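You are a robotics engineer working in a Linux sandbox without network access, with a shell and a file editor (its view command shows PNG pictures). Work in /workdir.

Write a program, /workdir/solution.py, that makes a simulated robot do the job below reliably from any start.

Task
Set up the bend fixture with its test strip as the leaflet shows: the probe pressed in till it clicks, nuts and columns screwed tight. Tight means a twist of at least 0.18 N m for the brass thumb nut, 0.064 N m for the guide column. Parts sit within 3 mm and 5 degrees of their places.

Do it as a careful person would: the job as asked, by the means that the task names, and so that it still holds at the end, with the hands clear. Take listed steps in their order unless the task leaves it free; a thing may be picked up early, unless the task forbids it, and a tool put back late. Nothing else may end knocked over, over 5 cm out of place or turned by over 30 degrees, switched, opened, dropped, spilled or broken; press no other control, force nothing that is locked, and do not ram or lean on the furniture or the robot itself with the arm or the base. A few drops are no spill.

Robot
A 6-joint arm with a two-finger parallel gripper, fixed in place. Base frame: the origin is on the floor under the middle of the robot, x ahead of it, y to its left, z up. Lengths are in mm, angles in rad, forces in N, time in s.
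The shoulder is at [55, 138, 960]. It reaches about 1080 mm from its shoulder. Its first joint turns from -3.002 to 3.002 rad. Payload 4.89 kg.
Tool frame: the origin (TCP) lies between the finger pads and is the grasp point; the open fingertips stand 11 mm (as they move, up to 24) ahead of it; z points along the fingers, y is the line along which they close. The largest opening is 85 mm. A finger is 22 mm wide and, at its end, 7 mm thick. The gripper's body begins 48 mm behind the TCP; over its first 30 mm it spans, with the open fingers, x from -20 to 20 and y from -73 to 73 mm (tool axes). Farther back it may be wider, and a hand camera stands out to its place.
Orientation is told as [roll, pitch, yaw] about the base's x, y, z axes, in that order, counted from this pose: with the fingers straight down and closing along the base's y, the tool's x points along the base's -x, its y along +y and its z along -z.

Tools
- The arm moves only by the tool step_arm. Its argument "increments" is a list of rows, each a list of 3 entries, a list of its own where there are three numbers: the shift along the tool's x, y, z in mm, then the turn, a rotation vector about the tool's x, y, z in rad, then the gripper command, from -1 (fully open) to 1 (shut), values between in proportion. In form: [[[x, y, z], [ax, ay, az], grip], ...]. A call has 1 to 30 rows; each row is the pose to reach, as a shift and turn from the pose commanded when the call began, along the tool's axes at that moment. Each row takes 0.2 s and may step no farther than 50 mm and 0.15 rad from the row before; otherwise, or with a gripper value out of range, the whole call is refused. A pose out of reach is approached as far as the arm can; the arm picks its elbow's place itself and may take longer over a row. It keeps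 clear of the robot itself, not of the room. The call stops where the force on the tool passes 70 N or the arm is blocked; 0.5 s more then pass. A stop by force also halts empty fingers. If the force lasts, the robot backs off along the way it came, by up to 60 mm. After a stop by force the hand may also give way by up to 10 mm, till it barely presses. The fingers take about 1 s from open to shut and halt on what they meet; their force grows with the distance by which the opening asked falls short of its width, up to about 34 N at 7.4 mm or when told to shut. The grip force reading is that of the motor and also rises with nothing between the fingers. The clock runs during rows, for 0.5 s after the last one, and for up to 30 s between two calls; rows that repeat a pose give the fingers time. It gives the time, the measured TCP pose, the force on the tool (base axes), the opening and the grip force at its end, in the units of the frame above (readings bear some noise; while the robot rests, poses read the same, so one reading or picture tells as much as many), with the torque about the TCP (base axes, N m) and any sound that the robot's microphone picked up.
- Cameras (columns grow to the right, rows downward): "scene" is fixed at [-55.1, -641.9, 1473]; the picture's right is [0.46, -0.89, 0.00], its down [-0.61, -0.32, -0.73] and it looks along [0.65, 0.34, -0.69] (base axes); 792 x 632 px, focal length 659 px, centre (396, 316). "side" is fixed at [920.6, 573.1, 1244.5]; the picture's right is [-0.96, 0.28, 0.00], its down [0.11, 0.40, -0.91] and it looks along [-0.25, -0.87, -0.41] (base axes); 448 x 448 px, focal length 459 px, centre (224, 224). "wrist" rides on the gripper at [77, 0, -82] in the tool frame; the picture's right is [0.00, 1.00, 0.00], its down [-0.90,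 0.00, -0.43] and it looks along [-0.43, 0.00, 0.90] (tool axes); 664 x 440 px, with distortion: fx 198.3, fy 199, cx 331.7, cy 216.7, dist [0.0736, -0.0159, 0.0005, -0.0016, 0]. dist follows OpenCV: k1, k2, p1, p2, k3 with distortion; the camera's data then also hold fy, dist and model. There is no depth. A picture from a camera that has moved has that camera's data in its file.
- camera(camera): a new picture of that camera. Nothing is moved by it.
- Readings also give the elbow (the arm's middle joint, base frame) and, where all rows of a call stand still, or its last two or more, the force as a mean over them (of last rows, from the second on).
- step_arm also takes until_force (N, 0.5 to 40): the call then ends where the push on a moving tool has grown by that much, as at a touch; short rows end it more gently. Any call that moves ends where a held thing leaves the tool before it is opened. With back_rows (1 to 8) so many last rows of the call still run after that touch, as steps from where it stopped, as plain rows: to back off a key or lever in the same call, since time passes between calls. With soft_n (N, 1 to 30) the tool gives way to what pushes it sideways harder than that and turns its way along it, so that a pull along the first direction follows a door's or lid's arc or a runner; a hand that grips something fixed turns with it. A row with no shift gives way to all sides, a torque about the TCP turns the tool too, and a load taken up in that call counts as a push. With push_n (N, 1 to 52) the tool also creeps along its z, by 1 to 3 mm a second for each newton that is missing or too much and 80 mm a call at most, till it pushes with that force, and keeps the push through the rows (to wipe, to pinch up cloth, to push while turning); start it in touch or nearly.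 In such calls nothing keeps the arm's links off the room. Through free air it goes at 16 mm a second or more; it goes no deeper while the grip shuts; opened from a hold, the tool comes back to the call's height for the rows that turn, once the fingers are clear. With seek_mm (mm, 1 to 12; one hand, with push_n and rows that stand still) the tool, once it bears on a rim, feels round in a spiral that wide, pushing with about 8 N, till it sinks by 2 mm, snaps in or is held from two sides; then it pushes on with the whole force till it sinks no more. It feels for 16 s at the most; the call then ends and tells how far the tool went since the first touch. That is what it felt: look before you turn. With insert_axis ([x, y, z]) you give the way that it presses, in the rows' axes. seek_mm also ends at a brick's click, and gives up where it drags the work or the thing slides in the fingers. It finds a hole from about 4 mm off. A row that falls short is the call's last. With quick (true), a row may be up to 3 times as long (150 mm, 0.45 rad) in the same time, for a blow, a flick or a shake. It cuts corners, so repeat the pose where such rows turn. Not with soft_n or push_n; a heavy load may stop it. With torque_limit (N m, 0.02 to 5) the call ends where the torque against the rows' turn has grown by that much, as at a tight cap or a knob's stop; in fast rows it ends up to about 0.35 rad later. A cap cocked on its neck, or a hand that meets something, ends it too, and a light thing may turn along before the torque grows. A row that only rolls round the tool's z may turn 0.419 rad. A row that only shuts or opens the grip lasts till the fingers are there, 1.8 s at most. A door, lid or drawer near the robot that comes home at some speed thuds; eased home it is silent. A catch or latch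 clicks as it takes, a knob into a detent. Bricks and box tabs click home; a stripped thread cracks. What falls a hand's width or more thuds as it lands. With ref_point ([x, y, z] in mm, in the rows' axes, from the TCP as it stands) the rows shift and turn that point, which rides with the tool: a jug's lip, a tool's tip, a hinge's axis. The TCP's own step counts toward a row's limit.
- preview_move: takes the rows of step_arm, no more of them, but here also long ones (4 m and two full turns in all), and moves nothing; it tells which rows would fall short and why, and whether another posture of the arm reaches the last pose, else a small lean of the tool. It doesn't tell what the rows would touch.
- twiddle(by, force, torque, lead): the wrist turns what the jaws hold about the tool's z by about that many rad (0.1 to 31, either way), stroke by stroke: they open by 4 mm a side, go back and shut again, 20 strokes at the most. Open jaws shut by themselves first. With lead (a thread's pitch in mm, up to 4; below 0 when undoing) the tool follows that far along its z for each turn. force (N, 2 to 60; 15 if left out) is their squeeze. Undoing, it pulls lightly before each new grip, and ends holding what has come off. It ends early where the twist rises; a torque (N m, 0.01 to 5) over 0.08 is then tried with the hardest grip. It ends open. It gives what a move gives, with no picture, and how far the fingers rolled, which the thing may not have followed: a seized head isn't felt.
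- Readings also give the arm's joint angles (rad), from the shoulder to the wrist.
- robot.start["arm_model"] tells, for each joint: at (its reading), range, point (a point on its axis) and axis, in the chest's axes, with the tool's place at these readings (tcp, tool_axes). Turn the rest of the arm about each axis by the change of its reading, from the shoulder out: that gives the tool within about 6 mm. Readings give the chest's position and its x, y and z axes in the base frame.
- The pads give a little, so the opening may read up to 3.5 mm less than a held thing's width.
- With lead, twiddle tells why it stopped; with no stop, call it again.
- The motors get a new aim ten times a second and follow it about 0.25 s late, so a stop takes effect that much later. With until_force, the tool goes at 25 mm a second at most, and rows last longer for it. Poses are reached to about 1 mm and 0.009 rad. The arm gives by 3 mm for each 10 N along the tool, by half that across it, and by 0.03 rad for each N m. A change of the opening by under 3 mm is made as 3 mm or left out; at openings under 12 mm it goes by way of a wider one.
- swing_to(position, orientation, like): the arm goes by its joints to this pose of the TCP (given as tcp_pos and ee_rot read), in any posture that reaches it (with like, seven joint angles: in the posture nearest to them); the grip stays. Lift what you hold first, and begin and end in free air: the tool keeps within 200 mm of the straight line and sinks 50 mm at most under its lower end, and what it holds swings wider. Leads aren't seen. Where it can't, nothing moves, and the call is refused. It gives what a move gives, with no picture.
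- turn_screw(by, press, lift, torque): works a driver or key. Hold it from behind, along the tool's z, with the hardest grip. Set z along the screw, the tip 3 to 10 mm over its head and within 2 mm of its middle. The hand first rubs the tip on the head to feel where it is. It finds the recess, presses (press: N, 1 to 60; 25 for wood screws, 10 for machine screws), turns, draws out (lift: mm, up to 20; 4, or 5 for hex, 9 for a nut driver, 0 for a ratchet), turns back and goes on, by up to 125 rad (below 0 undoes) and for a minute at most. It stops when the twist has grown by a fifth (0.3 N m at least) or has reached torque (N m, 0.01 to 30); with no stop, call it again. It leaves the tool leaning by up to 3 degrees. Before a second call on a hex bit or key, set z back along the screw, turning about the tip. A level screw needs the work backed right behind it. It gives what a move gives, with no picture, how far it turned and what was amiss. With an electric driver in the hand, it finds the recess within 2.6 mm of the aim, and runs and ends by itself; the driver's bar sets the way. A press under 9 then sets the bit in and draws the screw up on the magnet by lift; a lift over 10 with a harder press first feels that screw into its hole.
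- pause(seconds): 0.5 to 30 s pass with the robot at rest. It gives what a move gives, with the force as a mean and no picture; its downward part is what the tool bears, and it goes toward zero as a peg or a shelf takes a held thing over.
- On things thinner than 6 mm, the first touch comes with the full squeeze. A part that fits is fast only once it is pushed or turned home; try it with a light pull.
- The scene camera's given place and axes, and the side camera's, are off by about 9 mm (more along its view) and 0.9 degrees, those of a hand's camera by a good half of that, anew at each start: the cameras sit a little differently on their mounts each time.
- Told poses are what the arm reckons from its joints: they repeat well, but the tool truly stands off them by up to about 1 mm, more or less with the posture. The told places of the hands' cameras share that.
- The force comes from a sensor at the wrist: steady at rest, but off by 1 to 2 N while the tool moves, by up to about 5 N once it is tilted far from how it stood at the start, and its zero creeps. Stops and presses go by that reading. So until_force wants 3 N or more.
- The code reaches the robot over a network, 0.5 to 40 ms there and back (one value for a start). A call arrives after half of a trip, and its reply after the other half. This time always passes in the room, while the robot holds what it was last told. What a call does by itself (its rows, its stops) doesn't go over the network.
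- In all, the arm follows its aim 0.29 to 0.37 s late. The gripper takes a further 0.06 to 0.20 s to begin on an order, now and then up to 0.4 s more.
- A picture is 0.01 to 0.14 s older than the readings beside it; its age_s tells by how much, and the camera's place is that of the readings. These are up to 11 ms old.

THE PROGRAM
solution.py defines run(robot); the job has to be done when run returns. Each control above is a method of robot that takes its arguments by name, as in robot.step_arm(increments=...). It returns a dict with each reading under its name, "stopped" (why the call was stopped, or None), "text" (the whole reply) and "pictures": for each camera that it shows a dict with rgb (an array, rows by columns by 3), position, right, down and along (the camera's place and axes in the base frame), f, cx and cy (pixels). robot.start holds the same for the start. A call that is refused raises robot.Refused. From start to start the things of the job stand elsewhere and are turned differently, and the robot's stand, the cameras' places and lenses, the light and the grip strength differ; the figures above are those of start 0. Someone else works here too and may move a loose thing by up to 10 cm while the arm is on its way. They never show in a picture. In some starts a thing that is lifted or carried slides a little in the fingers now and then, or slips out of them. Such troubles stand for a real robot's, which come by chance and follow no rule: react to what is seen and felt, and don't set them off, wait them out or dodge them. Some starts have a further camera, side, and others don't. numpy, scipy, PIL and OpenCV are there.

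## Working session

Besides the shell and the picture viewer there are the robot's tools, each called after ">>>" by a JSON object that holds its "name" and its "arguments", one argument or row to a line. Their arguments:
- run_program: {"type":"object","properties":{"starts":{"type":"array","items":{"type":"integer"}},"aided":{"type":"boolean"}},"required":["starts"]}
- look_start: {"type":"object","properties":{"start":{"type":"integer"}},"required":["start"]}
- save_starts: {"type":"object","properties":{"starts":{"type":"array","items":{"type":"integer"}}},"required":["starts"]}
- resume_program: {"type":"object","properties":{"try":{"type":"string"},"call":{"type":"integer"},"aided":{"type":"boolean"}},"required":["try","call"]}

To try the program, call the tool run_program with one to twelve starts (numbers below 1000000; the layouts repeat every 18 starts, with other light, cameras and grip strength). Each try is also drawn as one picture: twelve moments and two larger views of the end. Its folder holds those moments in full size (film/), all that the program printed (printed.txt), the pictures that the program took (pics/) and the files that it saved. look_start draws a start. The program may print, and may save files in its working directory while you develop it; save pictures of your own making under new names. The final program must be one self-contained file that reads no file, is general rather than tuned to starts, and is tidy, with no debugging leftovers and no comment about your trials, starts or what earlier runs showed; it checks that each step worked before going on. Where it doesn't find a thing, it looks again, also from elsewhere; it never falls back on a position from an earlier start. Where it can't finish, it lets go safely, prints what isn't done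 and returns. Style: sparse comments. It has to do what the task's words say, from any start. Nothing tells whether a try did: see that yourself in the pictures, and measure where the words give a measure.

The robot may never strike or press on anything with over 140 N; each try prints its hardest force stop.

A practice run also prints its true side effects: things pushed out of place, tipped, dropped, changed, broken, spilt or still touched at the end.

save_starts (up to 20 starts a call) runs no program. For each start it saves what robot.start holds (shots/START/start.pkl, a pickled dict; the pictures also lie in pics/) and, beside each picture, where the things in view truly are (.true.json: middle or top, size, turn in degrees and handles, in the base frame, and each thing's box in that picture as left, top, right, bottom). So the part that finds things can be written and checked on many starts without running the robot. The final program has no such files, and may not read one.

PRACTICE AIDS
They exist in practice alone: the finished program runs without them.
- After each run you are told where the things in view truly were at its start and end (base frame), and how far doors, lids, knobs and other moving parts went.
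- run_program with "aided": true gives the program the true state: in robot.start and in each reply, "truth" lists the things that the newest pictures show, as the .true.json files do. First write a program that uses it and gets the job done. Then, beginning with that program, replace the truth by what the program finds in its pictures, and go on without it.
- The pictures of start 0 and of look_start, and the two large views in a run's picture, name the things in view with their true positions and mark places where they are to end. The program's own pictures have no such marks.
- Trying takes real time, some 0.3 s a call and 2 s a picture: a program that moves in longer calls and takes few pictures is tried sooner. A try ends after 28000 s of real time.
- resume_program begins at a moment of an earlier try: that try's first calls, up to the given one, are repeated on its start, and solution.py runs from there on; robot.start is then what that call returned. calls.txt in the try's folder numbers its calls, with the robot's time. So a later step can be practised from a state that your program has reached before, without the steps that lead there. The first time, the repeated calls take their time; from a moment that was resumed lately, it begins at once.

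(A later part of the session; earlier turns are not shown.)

>>> {"name": "run_program", "arguments": {
  "starts": [54,56,57,58,60,62,63,64,66,68,70,71],
  "aided": true
}}

```text
start 54: the program ran to its end; ended at 1922 s after 970 calls; force stops 0; side effects: none; picture: runs/016_start54/film.png
truly, at the start (base frame, mm): bend fixture bed middle [661.0, -314.0, 763.0], turned -135.0 degrees; support block middle [985.0, -219.0, 759.0], turned -110.0 degrees; thick washer middle [775.0, -75.0, 755.0], turned -141.0 degrees; support roller middle [850.0, -273.0, 749.0], turned -129.0 degrees; stop pin middle [813.0, -121.0, 778.0], turned -141.0 degrees; bronze bush middle [857.0, -84.0, 760.0], turned -141.0 degrees; support block middle [287.0, -445.0, 761.0], turned 60.0 degrees; thick washer middle [439.0, -430.0, 755.0], turned -135.0 degrees; support roller middle [309.0, -544.0, 752.0], turned 143.0 degrees; stop pin middle [481.0, -472.0, 778.0], turned -135.0 degrees; bronze bush middle [440.0, -513.0, 760.0], turned -135.0 degrees; brass test strip middle [929.0, -134.0, 756.0], turned -141.0 degrees; loading head middle [442.0, -674.0, 758.0], turned 49.0 degrees; load pad middle [608.0, -541.0, 752.0], turned 158.0 degrees; deflection probe middle [1000.0, -60.0, 750.0], turned 35.0 degrees; brass thumb nut middle [818.0, -39.0, 756.0], turned -141.0 degrees
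truly, at the end (base frame, mm): bend fixture bed middle [661.0, -314.0, 763.0], turned -135.0 degrees; support block middle [712.0, -264.0, 775.0], turned 46.0 degrees; support roller middle [630.0, -346.0, 789.0], turned 45.0 degrees; stop pin middle [628.0, -391.0, 773.0], turned -164.0 degrees; bronze bush middle [857.0, -84.0, 760.0], turned -141.0 degrees; support block middle [611.0, -364.0, 775.0], turned -135.0 degrees; thick washer middle [593.0, -383.0, 771.0], turned -116.0 degrees; support roller middle [694.0, -283.0, 789.0], turned 46.0 degrees; stop pin middle [711.0, -264.0, 788.0], turned -81.0 degrees; bronze bush middle [440.0, -513.0, 760.0], turned -135.0 degrees; brass test strip middle [657.0, -321.0, 797.0], turned -135.0 degrees; loading head middle [296.0, -678.0, 806.0], turned 45.0 degrees; load pad middle [608.0, -541.0, 752.0], turned 158.0 degrees; deflection probe middle [661.0, -314.0, 772.0], turned -76.0 degrees; brass thumb nut middle [730.0, -246.0, 783.0], turned -153.0 degrees; guide column middle [627.0, -280.0, 802.0], turned -176.0 degrees
t684 SKIP washer the washer is no longer where it was
t1919 SKIP head the head is no longer where it was
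t1919 Stopped: the head is no longer where it was. Not fitted: bush, bush, pad.

start 56: the program did not end by itself; ended at 1934 s after 1131 calls; force stops 0; side effects: bend pad on the floor; picture: runs/016_start56/film.png
truly, at the start (base frame, mm): bend fixture bed middle [626.0, -208.0, 763.0], turned -135.0 degrees; support block middle [796.0, -135.0, 755.0], turned -36.0 degrees; thick washer middle [760.0, 27.0, 755.0], turned -135.0 degrees; support roller middle [602.0, -37.0, 749.0], turned -83.0 degrees; stop pin middle [802.0, -15.0, 778.0], turned -135.0 degrees; bronze bush middle [843.0, 26.0, 760.0], turned -135.0 degrees; support block middle [222.0, -494.0, 755.0], turned 167.0 degrees; thick washer middle [403.0, -324.0, 755.0], turned -135.0 degrees; support roller middle [313.0, -518.0, 749.0], turned 107.0 degrees; stop pin middle [446.0, -366.0, 778.0], turned -135.0 degrees; bronze bush middle [405.0, -407.0, 760.0], turned -135.0 degrees; brass test strip middle [919.0, -17.0, 756.0], turned -135.0 degrees; loading head middle [565.0, -450.0, 761.0], turned -55.0 degrees; load pad middle [512.0, -406.0, 758.0], turned 25.0 degrees; deflection probe middle [751.0, -223.0, 750.0], turned 132.0 degrees; brass thumb nut middle [799.0, 67.0, 756.0], turned -135.0 degrees
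truly, at the end (base frame, mm): bend fixture bed middle [626.0, -208.0, 763.0], turned -135.0 degrees; support block middle [576.0, -258.0, 775.0], turned -135.0 degrees; thick washer middle [694.0, -139.0, 771.0], turned -72.0 degrees; support roller middle [595.0, -240.0, 789.0], turned 45.0 degrees; stop pin middle [676.0, -158.0, 788.0], turned -149.0 degrees; bronze bush middle [660.0, -243.0, 829.0], turned -176.0 degrees; support block middle [676.0, -158.0, 775.0], turned 45.0 degrees; thick washer middle [557.0, -277.0, 771.0], turned -164.0 degrees; support roller middle [659.0, -176.0, 789.0], turned -135.0 degrees; stop pin middle [687.0, -340.0, 746.0], turned 90.0 degrees; bronze bush middle [567.0, -256.0, 800.0], turned -42.0 degrees; brass test strip middle [627.0, -207.0, 797.0], turned -134.0 degrees; loading head middle [625.0, -208.0, 815.0], turned -134.0 degrees; load pad middle [509.0, 202.0, 12.0], turned -98.0 degrees; deflection probe middle [626.0, -208.0, 772.0], turned 49.0 degrees; brass thumb nut middle [694.0, -140.0, 783.0], turned -170.0 degrees
t1441 SKIP column no column was found
t1865 SKIP pad no pad was found
t1877 The pin has been moved from its place.

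start 57: the program ran to its end; ended at 2460 s after 1270 calls; force stops 0; side effects: none; picture: runs/016_start57/film.png
truly, at the start (base frame, mm): bend fixture bed middle [661.0, -244.0, 763.0], turned -135.0 degrees; support block middle [844.0, 155.0, 761.0], turned -138.0 degrees; thick washer middle [778.0, 0.0, 755.0], turned -146.0 degrees; support roller middle [984.0, 38.0, 749.0], turned 97.0 degrees; stop pin middle [812.0, -50.0, 778.0], turned -146.0 degrees; bronze bush middle [860.0, -17.0, 760.0], turned -146.0 degrees; support block middle [371.0, -315.0, 761.0], turned -31.0 degrees; thick washer middle [439.0, -359.0, 755.0], turned -135.0 degrees; support roller middle [277.0, -459.0, 749.0], turned 57.0 degrees; stop pin middle [481.0, -401.0, 778.0], turned -135.0 degrees; bronze bush middle [440.0, -442.0, 760.0], turned -135.0 degrees; brass test strip middle [926.0, -74.0, 756.0], turned -146.0 degrees; loading head middle [561.0, -659.0, 755.0], turned 16.0 degrees; load pad middle [526.0, -358.0, 752.0], turned 142.0 degrees; deflection probe middle [843.0, -257.0, 750.0], turned 76.0 degrees; brass thumb nut middle [825.0, 31.0, 756.0], turned -146.0 degrees
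truly, at the end (base frame, mm): bend fixture bed middle [661.0, -243.0, 763.0], turned -135.0 degrees; support block middle [611.0, -294.0, 775.0], turned -135.0 degrees; support roller middle [693.0, -211.0, 789.0], turned -134.0 degrees; stop pin middle [711.0, -194.0, 788.0], turned 13.0 degrees; bronze bush middle [696.0, -278.0, 829.0], turned 94.0 degrees; support block middle [712.0, -193.0, 775.0], turned 45.0 degrees; thick washer middle [593.0, -312.0, 771.0], turned -97.0 degrees; support roller middle [629.0, -276.0, 789.0], turned -134.0 degrees; stop pin middle [611.0, -294.0, 788.0], turned 61.0 degrees; bronze bush middle [627.0, -209.0, 843.0], turned -107.0 degrees; brass test strip middle [660.0, -243.0, 797.0], turned -135.0 degrees; loading head middle [660.0, -244.0, 815.0], turned 46.0 degrees; load pad middle [661.0, -244.0, 832.0], turned -133.0 degrees; deflection probe middle [661.0, -243.0, 772.0], turned 150.0 degrees; brass thumb nut middle [730.0, -175.0, 783.0], turned -162.0 degrees; guide column middle [696.0, -278.0, 802.0], turned -162.0 degrees
t2460 The bend fixture is set up.

start 58: the program ran to its end; ended at 2238 s after 1284 calls; force stops 0; side effects: none; picture: runs/016_start58/film.png
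truly, at the start (base frame, mm): bend fixture bed middle [767.0, -279.0, 763.0], turned -135.0 degrees; support block middle [948.0, -216.0, 755.0], turned 126.0 degrees; thick washer middle [896.0, -42.0, 755.0], turned -137.0 degrees; support roller middle [873.0, -132.0, 749.0], turned -174.0 degrees; stop pin middle [937.0, -86.0, 778.0], turned -137.0 degrees; bronze bush middle [980.0, -47.0, 760.0], turned -137.0 degrees; support block middle [707.0, -163.0, 755.0], turned 23.0 degrees; thick washer middle [544.0, -395.0, 755.0], turned -135.0 degrees; support roller middle [624.0, -213.0, 749.0], turned 171.0 degrees; stop pin middle [587.0, -437.0, 778.0], turned -135.0 degrees; bronze bush middle [546.0, -478.0, 760.0], turned -135.0 degrees; brass test strip middle [1054.0, -93.0, 756.0], turned -137.0 degrees; loading head middle [428.0, -599.0, 755.0], turned -92.0 degrees; load pad middle [608.0, -386.0, 752.0], turned -101.0 degrees; deflection probe middle [735.0, -80.0, 750.0], turned -129.0 degrees; brass thumb nut middle [938.0, -4.0, 756.0], turned -137.0 degrees
truly, at the end (base frame, mm): bend fixture bed middle [767.0, -279.0, 763.0], turned -135.0 degrees; support block middle [816.0, -230.0, 775.0], turned 45.0 degrees; support roller middle [799.0, -247.0, 789.0], turned 45.0 degrees; stop pin middle [712.0, -333.0, 790.0], turned -162.0 degrees; bronze bush middle [980.0, -47.0, 760.0], turned -137.0 degrees; support block middle [717.0, -329.0, 775.0], turned -136.0 degrees; thick washer middle [698.0, -348.0, 771.0], turned -135.0 degrees; support roller middle [736.0, -311.0, 789.0], turned -136.0 degrees; stop pin middle [816.0, -230.0, 788.0], turned -111.0 degrees; bronze bush middle [546.0, -478.0, 760.0], turned -135.0 degrees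; brass test strip middle [768.0, -278.0, 797.0], turned -135.0 degrees; loading head middle [719.0, -321.0, 818.0], turned 45.0 degrees; load pad middle [608.0, -386.0, 752.0], turned -101.0 degrees; deflection probe middle [767.0, -279.0, 773.0], turned -95.0 degrees; brass thumb nut middle [699.0, -348.0, 783.0], turned 174.0 degrees; guide column middle [733.0, -245.0, 802.0], turned 62.0 degrees
t1770 SKIP column no column was found
t2225 SKIP head no head was found
t2225 Stopped: no head was found. Not fitted: bush, bush, pad.

start 60: the program ran to its end; ended at 2054 s after 1067 calls; force stops 0; side effects: none; picture: runs/016_start60/film.png
truly, at the start (base frame, mm): bend fixture bed middle [590.0, -244.0, 763.0], turned -135.0 degrees; support block middle [838.0, 159.0, 755.0], turned 177.0 degrees; thick washer middle [706.0, -21.0, 755.0], turned -135.0 degrees; support roller middle [799.0, -221.0, 749.0], turned 3.0 degrees; stop pin middle [748.0, -64.0, 778.0], turned -135.0 degrees; bronze bush middle [789.0, -23.0, 760.0], turned -135.0 degrees; support block middle [486.0, -108.0, 755.0], turned -120.0 degrees; thick washer middle [368.0, -359.0, 755.0], turned -135.0 degrees; support roller middle [298.0, -542.0, 749.0], turned 49.0 degrees; stop pin middle [410.0, -402.0, 778.0], turned -135.0 degrees; bronze bush middle [369.0, -443.0, 760.0], turned -135.0 degrees; brass test strip middle [865.0, -66.0, 756.0], turned -135.0 degrees; loading head middle [421.0, -588.0, 761.0], turned 100.0 degrees; load pad middle [548.0, -438.0, 752.0], turned -119.0 degrees; deflection probe middle [918.0, 20.0, 750.0], turned -65.0 degrees; brass thumb nut middle [745.0, 18.0, 756.0], turned -135.0 degrees
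truly, at the end (base frame, mm): bend fixture bed middle [590.0, -244.0, 763.0], turned -135.0 degrees; support block middle [640.0, -194.0, 775.0], turned 44.0 degrees; thick washer middle [659.0, -175.0, 771.0], turned -171.0 degrees; support roller middle [559.0, -277.0, 789.0], turned 45.0 degrees; stop pin middle [640.0, -194.0, 788.0], turned -154.0 degrees; bronze bush middle [625.0, -279.0, 829.0], turned 124.0 degrees; support block middle [540.0, -294.0, 775.0], turned -135.0 degrees; thick washer middle [522.0, -313.0, 771.0], turned -107.0 degrees; support roller middle [622.0, -213.0, 789.0], turned 44.0 degrees; stop pin middle [541.0, -294.0, 788.0], turned -119.0 degrees; bronze bush middle [556.0, -209.0, 829.0], turned -90.0 degrees; brass test strip middle [591.0, -244.0, 797.0], turned -135.0 degrees; loading head middle [591.0, -244.0, 815.0], turned -135.0 degrees; load pad middle [591.0, -244.0, 832.0], turned -99.0 degrees; deflection probe middle [590.0, -244.0, 772.0], turned 165.0 degrees; brass thumb nut middle [659.0, -175.0, 783.0], turned 176.0 degrees
t1556 The strip has been moved from its place.
t2054 The bend fixture is set up.

start 62: the program ran to its end; ended at 337 s after 196 calls; force stops 0; side effects: none; picture: runs/016_start62/film.png
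truly, at the start (base frame, mm): bend fixture bed middle [661.0, -315.0, 763.0], turned -135.0 degrees; support block middle [962.0, 18.0, 758.0], turned -1.0 degrees; thick washer middle [768.0, -68.0, 755.0], turned -138.0 degrees; support roller middle [992.0, -187.0, 752.0], turned 164.0 degrees; stop pin middle [808.0, -112.0, 778.0], turned -138.0 degrees; bronze bush middle [851.0, -74.0, 760.0], turned -138.0 degrees; support block middle [327.0, -599.0, 758.0], turned 91.0 degrees; thick washer middle [438.0, -430.0, 755.0], turned -135.0 degrees; support roller middle [429.0, -327.0, 749.0], turned -166.0 degrees; stop pin middle [481.0, -472.0, 778.0], turned -135.0 degrees; bronze bush middle [440.0, -513.0, 760.0], turned -135.0 degrees; brass test strip middle [924.0, -121.0, 756.0], turned -138.0 degrees; loading head middle [571.0, -474.0, 755.0], turned 48.0 degrees; load pad middle [402.0, -684.0, 752.0], turned 134.0 degrees; deflection probe middle [702.0, -142.0, 750.0], turned 73.0 degrees; brass thumb nut middle [810.0, -30.0, 756.0], turned -138.0 degrees
truly, at the end (base frame, mm): bend fixture bed middle [661.0, -315.0, 763.0], turned -135.0 degrees; support block middle [611.0, -365.0, 775.0], turned -135.0 degrees; support roller middle [992.0, -187.0, 752.0], turned 164.0 degrees; stop pin middle [808.0, -112.0, 778.0], turned -138.0 degrees; bronze bush middle [851.0, -74.0, 760.0], turned -138.0 degrees; support block middle [397.0, -523.0, 771.0], turned 140.0 degrees; thick washer middle [438.0, -430.0, 755.0], turned -135.0 degrees; support roller middle [429.0, -327.0, 749.0], turned -166.0 degrees; stop pin middle [481.0, -472.0, 778.0], turned -135.0 degrees; bronze bush middle [440.0, -513.0, 760.0], turned -135.0 degrees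; brass test strip middle [924.0, -121.0, 756.0], turned -138.0 degrees; loading head middle [571.0, -474.0, 755.0], turned 48.0 degrees; load pad middle [402.0, -684.0, 752.0], turned 134.0 degrees; deflection probe middle [661.0, -315.0, 772.0], turned 133.0 degrees; brass thumb nut middle [810.0, -30.0, 756.0], turned -138.0 degrees; guide column middle [915.0, -40.0, 802.0], turned -138.0 degrees
t318 SKIP block no block was found
t318 Stopped: no block was found. Not fitted: washer, washer, nut, nut, roller, roller, pin, pin, strip, column, column, head, bush, bush, pad.

start 63: the program ran to its end; ended at 377 s after 241 calls; force stops 0; side effects: none; picture: runs/016_start63/film.png
truly, at the start (base frame, mm): bend fixture bed middle [626.0, -209.0, 763.0], turned -135.0 degrees; support block middle [715.0, -57.0, 755.0], turned -54.0 degrees; thick washer middle [741.0, 22.0, 755.0], turned -135.0 degrees; support roller middle [586.0, 13.0, 749.0], turned -179.0 degrees; stop pin middle [784.0, -20.0, 778.0], turned -135.0 degrees; bronze bush middle [824.0, 22.0, 760.0], turned -135.0 degrees; support block middle [268.0, -363.0, 761.0], turned -88.0 degrees; thick washer middle [400.0, -324.0, 755.0], turned -135.0 degrees; support roller middle [441.0, -291.0, 752.0], turned -74.0 degrees; stop pin middle [443.0, -367.0, 778.0], turned -135.0 degrees; bronze bush middle [402.0, -408.0, 760.0], turned -135.0 degrees; brass test strip middle [900.0, -21.0, 756.0], turned -135.0 degrees; loading head middle [454.0, -597.0, 758.0], turned -54.0 degrees; load pad middle [292.0, -496.0, 752.0], turned -117.0 degrees; deflection probe middle [836.0, -79.0, 756.0], turned 76.0 degrees; brass thumb nut middle [780.0, 62.0, 756.0], turned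 -135.0 degrees
truly, at the end (base frame, mm): bend fixture bed middle [626.0, -209.0, 763.0], turned -135.0 degrees; support block middle [576.0, -258.0, 775.0], turned -134.0 degrees; thick washer middle [741.0, 22.0, 755.0], turned -135.0 degrees; support roller middle [586.0, 13.0, 749.0], turned -179.0 degrees; stop pin middle [784.0, -20.0, 778.0], turned -135.0 degrees; bronze bush middle [824.0, 22.0, 760.0], turned -135.0 degrees; support block middle [624.0, -170.0, 780.0], turned 21.0 degrees; thick washer middle [400.0, -324.0, 755.0], turned -135.0 degrees; support roller middle [441.0, -291.0, 752.0], turned -74.0 degrees; stop pin middle [443.0, -367.0, 778.0], turned -135.0 degrees; bronze bush middle [402.0, -408.0, 760.0], turned -135.0 degrees; brass test strip middle [900.0, -21.0, 756.0], turned -135.0 degrees; loading head middle [454.0, -597.0, 758.0], turned -54.0 degrees; load pad middle [292.0, -496.0, 752.0], turned -117.0 degrees; deflection probe middle [626.0, -209.0, 772.0], turned 130.0 degrees; brass thumb nut middle [780.0, 62.0, 756.0], turned -135.0 degrees
t376 SKIP block the fingers met something by the block
t376 Stopped: the fingers met something by the block. Not fitted: washer, washer, nut, nut, roller, roller, pin, pin, strip, column, column, head, bush, bush, pad.

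start 64: the program ran to its end; ended at 2589 s after 1466 calls; force stops 0; side effects: none; picture: runs/016_start64/film.png
truly, at the start (base frame, mm): bend fixture bed middle [520.0, -244.0, 763.0], turned -135.0 degrees; support block middle [696.0, -252.0, 755.0], turned -126.0 degrees; thick washer middle [635.0, -21.0, 755.0], turned -135.0 degrees; support roller middle [614.0, 130.0, 749.0], turned -30.0 degrees; stop pin middle [677.0, -64.0, 778.0], turned -135.0 degrees; bronze bush middle [718.0, -23.0, 760.0], turned -135.0 degrees; support block middle [176.0, -350.0, 761.0], turned 96.0 degrees; thick washer middle [297.0, -359.0, 755.0], turned -135.0 degrees; support roller middle [409.0, -603.0, 752.0], turned -100.0 degrees; stop pin middle [339.0, -402.0, 778.0], turned -135.0 degrees; bronze bush middle [298.0, -443.0, 760.0], turned -135.0 degrees; brass test strip middle [794.0, -66.0, 756.0], turned -135.0 degrees; loading head middle [327.0, -577.0, 762.0], turned -32.0 degrees; load pad middle [486.0, -489.0, 752.0], turned -22.0 degrees; deflection probe middle [598.0, -68.0, 750.0], turned 173.0 degrees; brass thumb nut middle [675.0, 18.0, 756.0], turned -135.0 degrees
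truly, at the end (base frame, mm): bend fixture bed middle [520.0, -244.0, 763.0], turned -135.0 degrees; support block middle [469.0, -294.0, 775.0], turned -135.0 degrees; thick washer middle [588.0, -175.0, 771.0], turned -118.0 degrees; support roller middle [552.0, -212.0, 789.0], turned 45.0 degrees; stop pin middle [570.0, -194.0, 788.0], turned -111.0 degrees; bronze bush middle [485.0, -209.0, 829.0], turned -167.0 degrees; support block middle [570.0, -194.0, 775.0], turned 45.0 degrees; thick washer middle [451.0, -313.0, 771.0], turned -61.0 degrees; support roller middle [487.0, -276.0, 789.0], turned 45.0 degrees; stop pin middle [470.0, -293.0, 788.0], turned -106.0 degrees; bronze bush middle [554.0, -279.0, 843.0], turned 11.0 degrees; brass test strip middle [520.0, -244.0, 797.0], turned -135.0 degrees; loading head middle [520.0, -244.0, 815.0], turned 45.0 degrees; load pad middle [519.0, -244.0, 832.0], turned -9.0 degrees; deflection probe middle [520.0, -244.0, 772.0], turned 119.0 degrees; brass thumb nut middle [588.0, -175.0, 783.0], turned 125.0 degrees
t794 SKIP washer the washer is no longer where it was
t2589 The bend fixture is set up.

start 66: the program ran to its end; ended at 2087 s after 1106 calls; force stops 0; side effects: none; picture: runs/016_start66/film.png
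truly, at the start (base frame, mm): bend fixture bed middle [590.0, -244.0, 763.0], turned -135.0 degrees; support block middle [712.0, -139.0, 755.0], turned -48.0 degrees; thick washer middle [717.0, 17.0, 755.0], turned -147.0 degrees; support roller middle [906.0, 134.0, 749.0], turned 60.0 degrees; stop pin middle [750.0, -33.0, 778.0], turned -147.0 degrees; bronze bush middle [798.0, -1.0, 760.0], turned -147.0 degrees; support block middle [429.0, -325.0, 755.0], turned -52.0 degrees; thick washer middle [368.0, -359.0, 755.0], turned -135.0 degrees; support roller middle [449.0, -480.0, 755.0], turned 121.0 degrees; stop pin middle [410.0, -402.0, 778.0], turned -135.0 degrees; bronze bush middle [369.0, -443.0, 760.0], turned -135.0 degrees; brass test strip middle [864.0, -59.0, 756.0], turned -147.0 degrees; loading head middle [235.0, -543.0, 755.0], turned -43.0 degrees; load pad middle [363.0, -264.0, 752.0], turned 161.0 degrees; deflection probe middle [662.0, -308.0, 750.0], turned 19.0 degrees; brass thumb nut middle [764.0, 48.0, 756.0], turned -147.0 degrees
truly, at the end (base frame, mm): bend fixture bed middle [590.0, -244.0, 763.0], turned -135.0 degrees; support block middle [640.0, -194.0, 775.0], turned 45.0 degrees; thick washer middle [522.0, -313.0, 774.0], turned 67.0 degrees; support roller middle [622.0, -212.0, 789.0], turned -134.0 degrees; stop pin middle [640.0, -194.0, 797.0], turned -76.0 degrees; bronze bush middle [798.0, -1.0, 760.0], turned -147.0 degrees; support block middle [540.0, -294.0, 775.0], turned -135.0 degrees; thick washer middle [522.0, -313.0, 771.0], turned -179.0 degrees; support roller middle [558.0, -276.0, 789.0], turned -134.0 degrees; stop pin middle [541.0, -293.0, 788.0], turned -7.0 degrees; bronze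 bush middle [369.0, -443.0, 760.0], turned -135.0 degrees; brass test strip middle [591.0, -243.0, 797.0], turned -135.0 degrees; loading head middle [210.0, -606.0, 806.0], turned -90.0 degrees; load pad middle [363.0, -264.0, 752.0], turned 161.0 degrees; deflection probe middle [590.0, -244.0, 772.0], turned 151.0 degrees; brass thumb nut middle [659.0, -175.0, 780.0], turned 74.0 degrees
t725 SKIP washer no washer was found
t2085 SKIP head the head is no longer where it was
t2085 Stopped: the head is no longer where it was. Not fitted: bush, bush, pad.

start 68: the program ran to its end; ended at 2521 s after 1261 calls; force stops 0; side effects: none; picture: runs/016_start68/film.png
truly, at the start (base frame, mm): bend fixture bed middle [661.0, -244.0, 763.0], turned -135.0 degrees; support block middle [725.0, 83.0, 759.0], turned 40.0 degrees; thick washer middle [776.0, -21.0, 755.0], turned -135.0 degrees; support roller middle [877.0, 159.0, 749.0], turned 167.0 degrees; stop pin middle [819.0, -63.0, 778.0], turned -135.0 degrees; bronze bush middle [860.0, -22.0, 760.0], turned -135.0 degrees; support block middle [599.0, -436.0, 758.0], turned 47.0 degrees; thick washer middle [439.0, -359.0, 755.0], turned -135.0 degrees; support roller middle [388.0, -240.0, 749.0], turned -57.0 degrees; stop pin middle [481.0, -401.0, 778.0], turned -135.0 degrees; bronze bush middle [440.0, -442.0, 760.0], turned -135.0 degrees; brass test strip middle [936.0, -65.0, 756.0], turned -135.0 degrees; loading head middle [803.0, -283.0, 755.0], turned 144.0 degrees; load pad middle [536.0, -553.0, 758.0], turned 26.0 degrees; deflection probe middle [707.0, -41.0, 750.0], turned 158.0 degrees; brass thumb nut middle [816.0, 19.0, 756.0], turned -135.0 degrees
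truly, at the end (base frame, mm): bend fixture bed middle [661.0, -244.0, 763.0], turned -135.0 degrees; support block middle [711.0, -193.0, 775.0], turned 45.0 degrees; thick washer middle [730.0, -174.0, 771.0], turned -139.0 degrees; support roller middle [693.0, -211.0, 789.0], turned -134.0 degrees; stop pin middle [698.0, -253.0, 766.0], turned -148.0 degrees; bronze bush middle [627.0, -209.0, 829.0], turned -151.0 degrees; support block middle [611.0, -294.0, 775.0], turned -135.0 degrees; thick washer middle [592.0, -313.0, 771.0], turned -118.0 degrees; support roller middle [629.0, -275.0, 789.0], turned 45.0 degrees; stop pin middle [611.0, -294.0, 788.0], turned 157.0 degrees; bronze bush middle [696.0, -279.0, 829.0], turned -107.0 degrees; brass test strip middle [662.0, -243.0, 797.0], turned 46.0 degrees; loading head middle [661.0, -244.0, 815.0], turned 45.0 degrees; load pad middle [657.0, -260.0, 842.0], turned 43.0 degrees; deflection probe middle [661.0, -244.0, 772.0], turned 151.0 degrees; brass thumb nut middle [730.0, -175.0, 783.0], turned -153.0 degrees
t1438 SKIP pin no pin was found
t2503 SKIP pad no pad was found
t2521 The bend fixture is set up.

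start 70: the program ran to its end; ended at 134 s after 70 calls; force stops 0; side effects: none; picture: runs/016_start70/film.png
truly, at the start (base frame, mm): bend fixture bed middle [626.0, -279.0, 763.0], turned -135.0 degrees; support block middle [604.0, -84.0, 755.0], turned 163.0 degrees; thick washer middle [748.0, -49.0, 755.0], turned -138.0 degrees; support roller middle [718.0, 104.0, 749.0], turned 118.0 degrees; stop pin middle [787.0, -94.0, 778.0], turned -138.0 degrees; bronze bush middle [831.0, -56.0, 760.0], turned -138.0 degrees; support block middle [416.0, -273.0, 755.0], turned 162.0 degrees; thick washer middle [403.0, -395.0, 755.0], turned -135.0 degrees; support roller middle [501.0, -565.0, 755.0], turned -38.0 degrees; stop pin middle [445.0, -437.0, 778.0], turned -135.0 degrees; bronze bush middle [404.0, -478.0, 760.0], turned -135.0 degrees; brass test strip middle [904.0, -103.0, 756.0], turned -138.0 degrees; loading head middle [506.0, -400.0, 755.0], turned 54.0 degrees; load pad middle [307.0, -371.0, 758.0], turned -154.0 degrees; deflection probe middle [932.0, 75.0, 750.0], turned 52.0 degrees; brass thumb nut middle [789.0, -12.0, 756.0], turned -138.0 degrees
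truly, at the end (base frame, mm): bend fixture bed middle [626.0, -279.0, 763.0], turned -135.0 degrees; support block middle [604.0, -84.0, 755.0], turned 163.0 degrees; thick washer middle [748.0, -49.0, 755.0], turned -138.0 degrees; support roller middle [718.0, 104.0, 749.0], turned 118.0 degrees; stop pin middle [787.0, -94.0, 778.0], turned -138.0 degrees; bronze bush middle [831.0, -56.0, 760.0], turned -138.0 degrees; support block middle [416.0, -273.0, 755.0], turned 162.0 degrees; thick washer middle [403.0, -395.0, 755.0], turned -135.0 degrees; support roller middle [501.0, -565.0, 755.0], turned -38.0 degrees; stop pin middle [445.0, -437.0, 778.0], turned -135.0 degrees; bronze bush middle [404.0, -478.0, 760.0], turned -135.0 degrees; brass test strip middle [904.0, -103.0, 756.0], turned -138.0 degrees; loading head middle [506.0, -400.0, 755.0], turned 54.0 degrees; load pad middle [307.0, -371.0, 758.0], turned -154.0 degrees; deflection probe middle [644.0, -450.0, 750.0], turned 52.0 degrees; brass thumb nut middle [789.0, -12.0, 756.0], turned -138.0 degrees
t118 Stopped: the rows must be a list of 1 to 30 entries. Not fitted: probe, block, block, washer, washer, nut, nut, roller, roller, pin, pin, strip, column, column, head, bush, bush, pad.

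start 71: the program ran to its end; ended at 2236 s after 1174 calls; force stops 0; side effects: none; picture: runs/016_start71/film.png
truly, at the start (base frame, mm): bend fixture bed middle [555.0, -279.0, 763.0], turned -135.0 degrees; support block middle [872.0, 73.0, 755.0], turned -36.0 degrees; thick washer middle [670.0, -57.0, 755.0], turned -135.0 degrees; support roller middle [606.0, -35.0, 752.0], turned 90.0 degrees; stop pin middle [713.0, -99.0, 778.0], turned -135.0 degrees; bronze bush middle [754.0, -58.0, 760.0], turned -135.0 degrees; support block middle [213.0, -385.0, 761.0], turned 87.0 degrees; thick washer middle [332.0, -395.0, 755.0], turned -135.0 degrees; support roller middle [268.0, -331.0, 753.0], turned -106.0 degrees; stop pin middle [375.0, -437.0, 778.0], turned -135.0 degrees; bronze bush middle [334.0, -478.0, 760.0], turned -135.0 degrees; brass test strip middle [829.0, -101.0, 756.0], turned -135.0 degrees; loading head middle [496.0, -480.0, 755.0], turned 27.0 degrees; load pad middle [361.0, -370.0, 752.0], turned -57.0 degrees; deflection probe middle [542.0, -52.0, 750.0], turned -162.0 degrees; brass thumb nut middle [710.0, -17.0, 756.0], turned -135.0 degrees
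truly, at the end (base frame, mm): bend fixture bed middle [555.0, -279.0, 763.0], turned -135.0 degrees; support block middle [605.0, -229.0, 775.0], turned 45.0 degrees; thick washer middle [624.0, -211.0, 771.0], turned -147.0 degrees; support roller middle [586.0, -248.0, 789.0], turned -135.0 degrees; stop pin middle [604.0, -229.0, 788.0], turned -150.0 degrees; bronze bush middle [589.0, -314.0, 829.0], turned 105.0 degrees; support block middle [504.0, -329.0, 775.0], turned -135.0 degrees; thick washer middle [486.0, -348.0, 771.0], turned -99.0 degrees; support roller middle [522.0, -312.0, 789.0], turned -135.0 degrees; stop pin middle [505.0, -329.0, 788.0], turned -100.0 degrees; bronze bush middle [497.0, -274.0, 773.0], turned -98.0 degrees; brass test strip middle [555.0, -279.0, 797.0], turned -135.0 degrees; loading head middle [555.0, -279.0, 815.0], turned 45.0 degrees; load pad middle [554.0, -279.0, 832.0], turned -46.0 degrees; deflection probe middle [555.0, -279.0, 772.0], turned -160.0 degrees; brass thumb nut middle [624.0, -211.0, 783.0], turned -94.0 degrees
t2045 SKIP bush there is no way to grasp the bush
t2206 SKIP pad no pad was found
t2236 The bend fixture is set up.
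```

```bash
cd /workdir; ls; cat mk.sh; wc -l src/*; ls runs | tail -30
```

```text
__pycache__
mk.sh
pics
runs
shots
solution.py
src
start0
tmp
#!/bin/bash
# dev build: ./mk.sh [extra script]; final build: ./mk.sh final
cd /workdir
if [ "$1" = final ]; then cat src/[a-w]_*.py | grep -v '#D$' > solution.py; else cat src/[a-w]_*.py src/y_log.py $1 > solution.py; fi
python3 -m py_compile solution.py
  249 src/a_geom.py
  179 src/b_shapes.py
   33 src/c_hand.py
  230 src/d_view.py
  143 src/e_arm.py
  262 src/f_world.py
  153 src/g_plan.py
  432 src/h_job.py
   38 src/x0.py
    8 src/x1.py
   39 src/y_log.py
 1766 total
014_start24
014_start28
014_start30
014_start31
014_start33
014_start34
015_start36
015_start37
015_start39
015_start40
015_start41
015_start43
015_start44
015_start45
015_start47
015_start49
015_start51
015_start53
016_start54
016_start56
016_start57
016_start58
016_start60
016_start62
016_start63
016_start64
016_start66
016_start68
016_start70
016_start71
```

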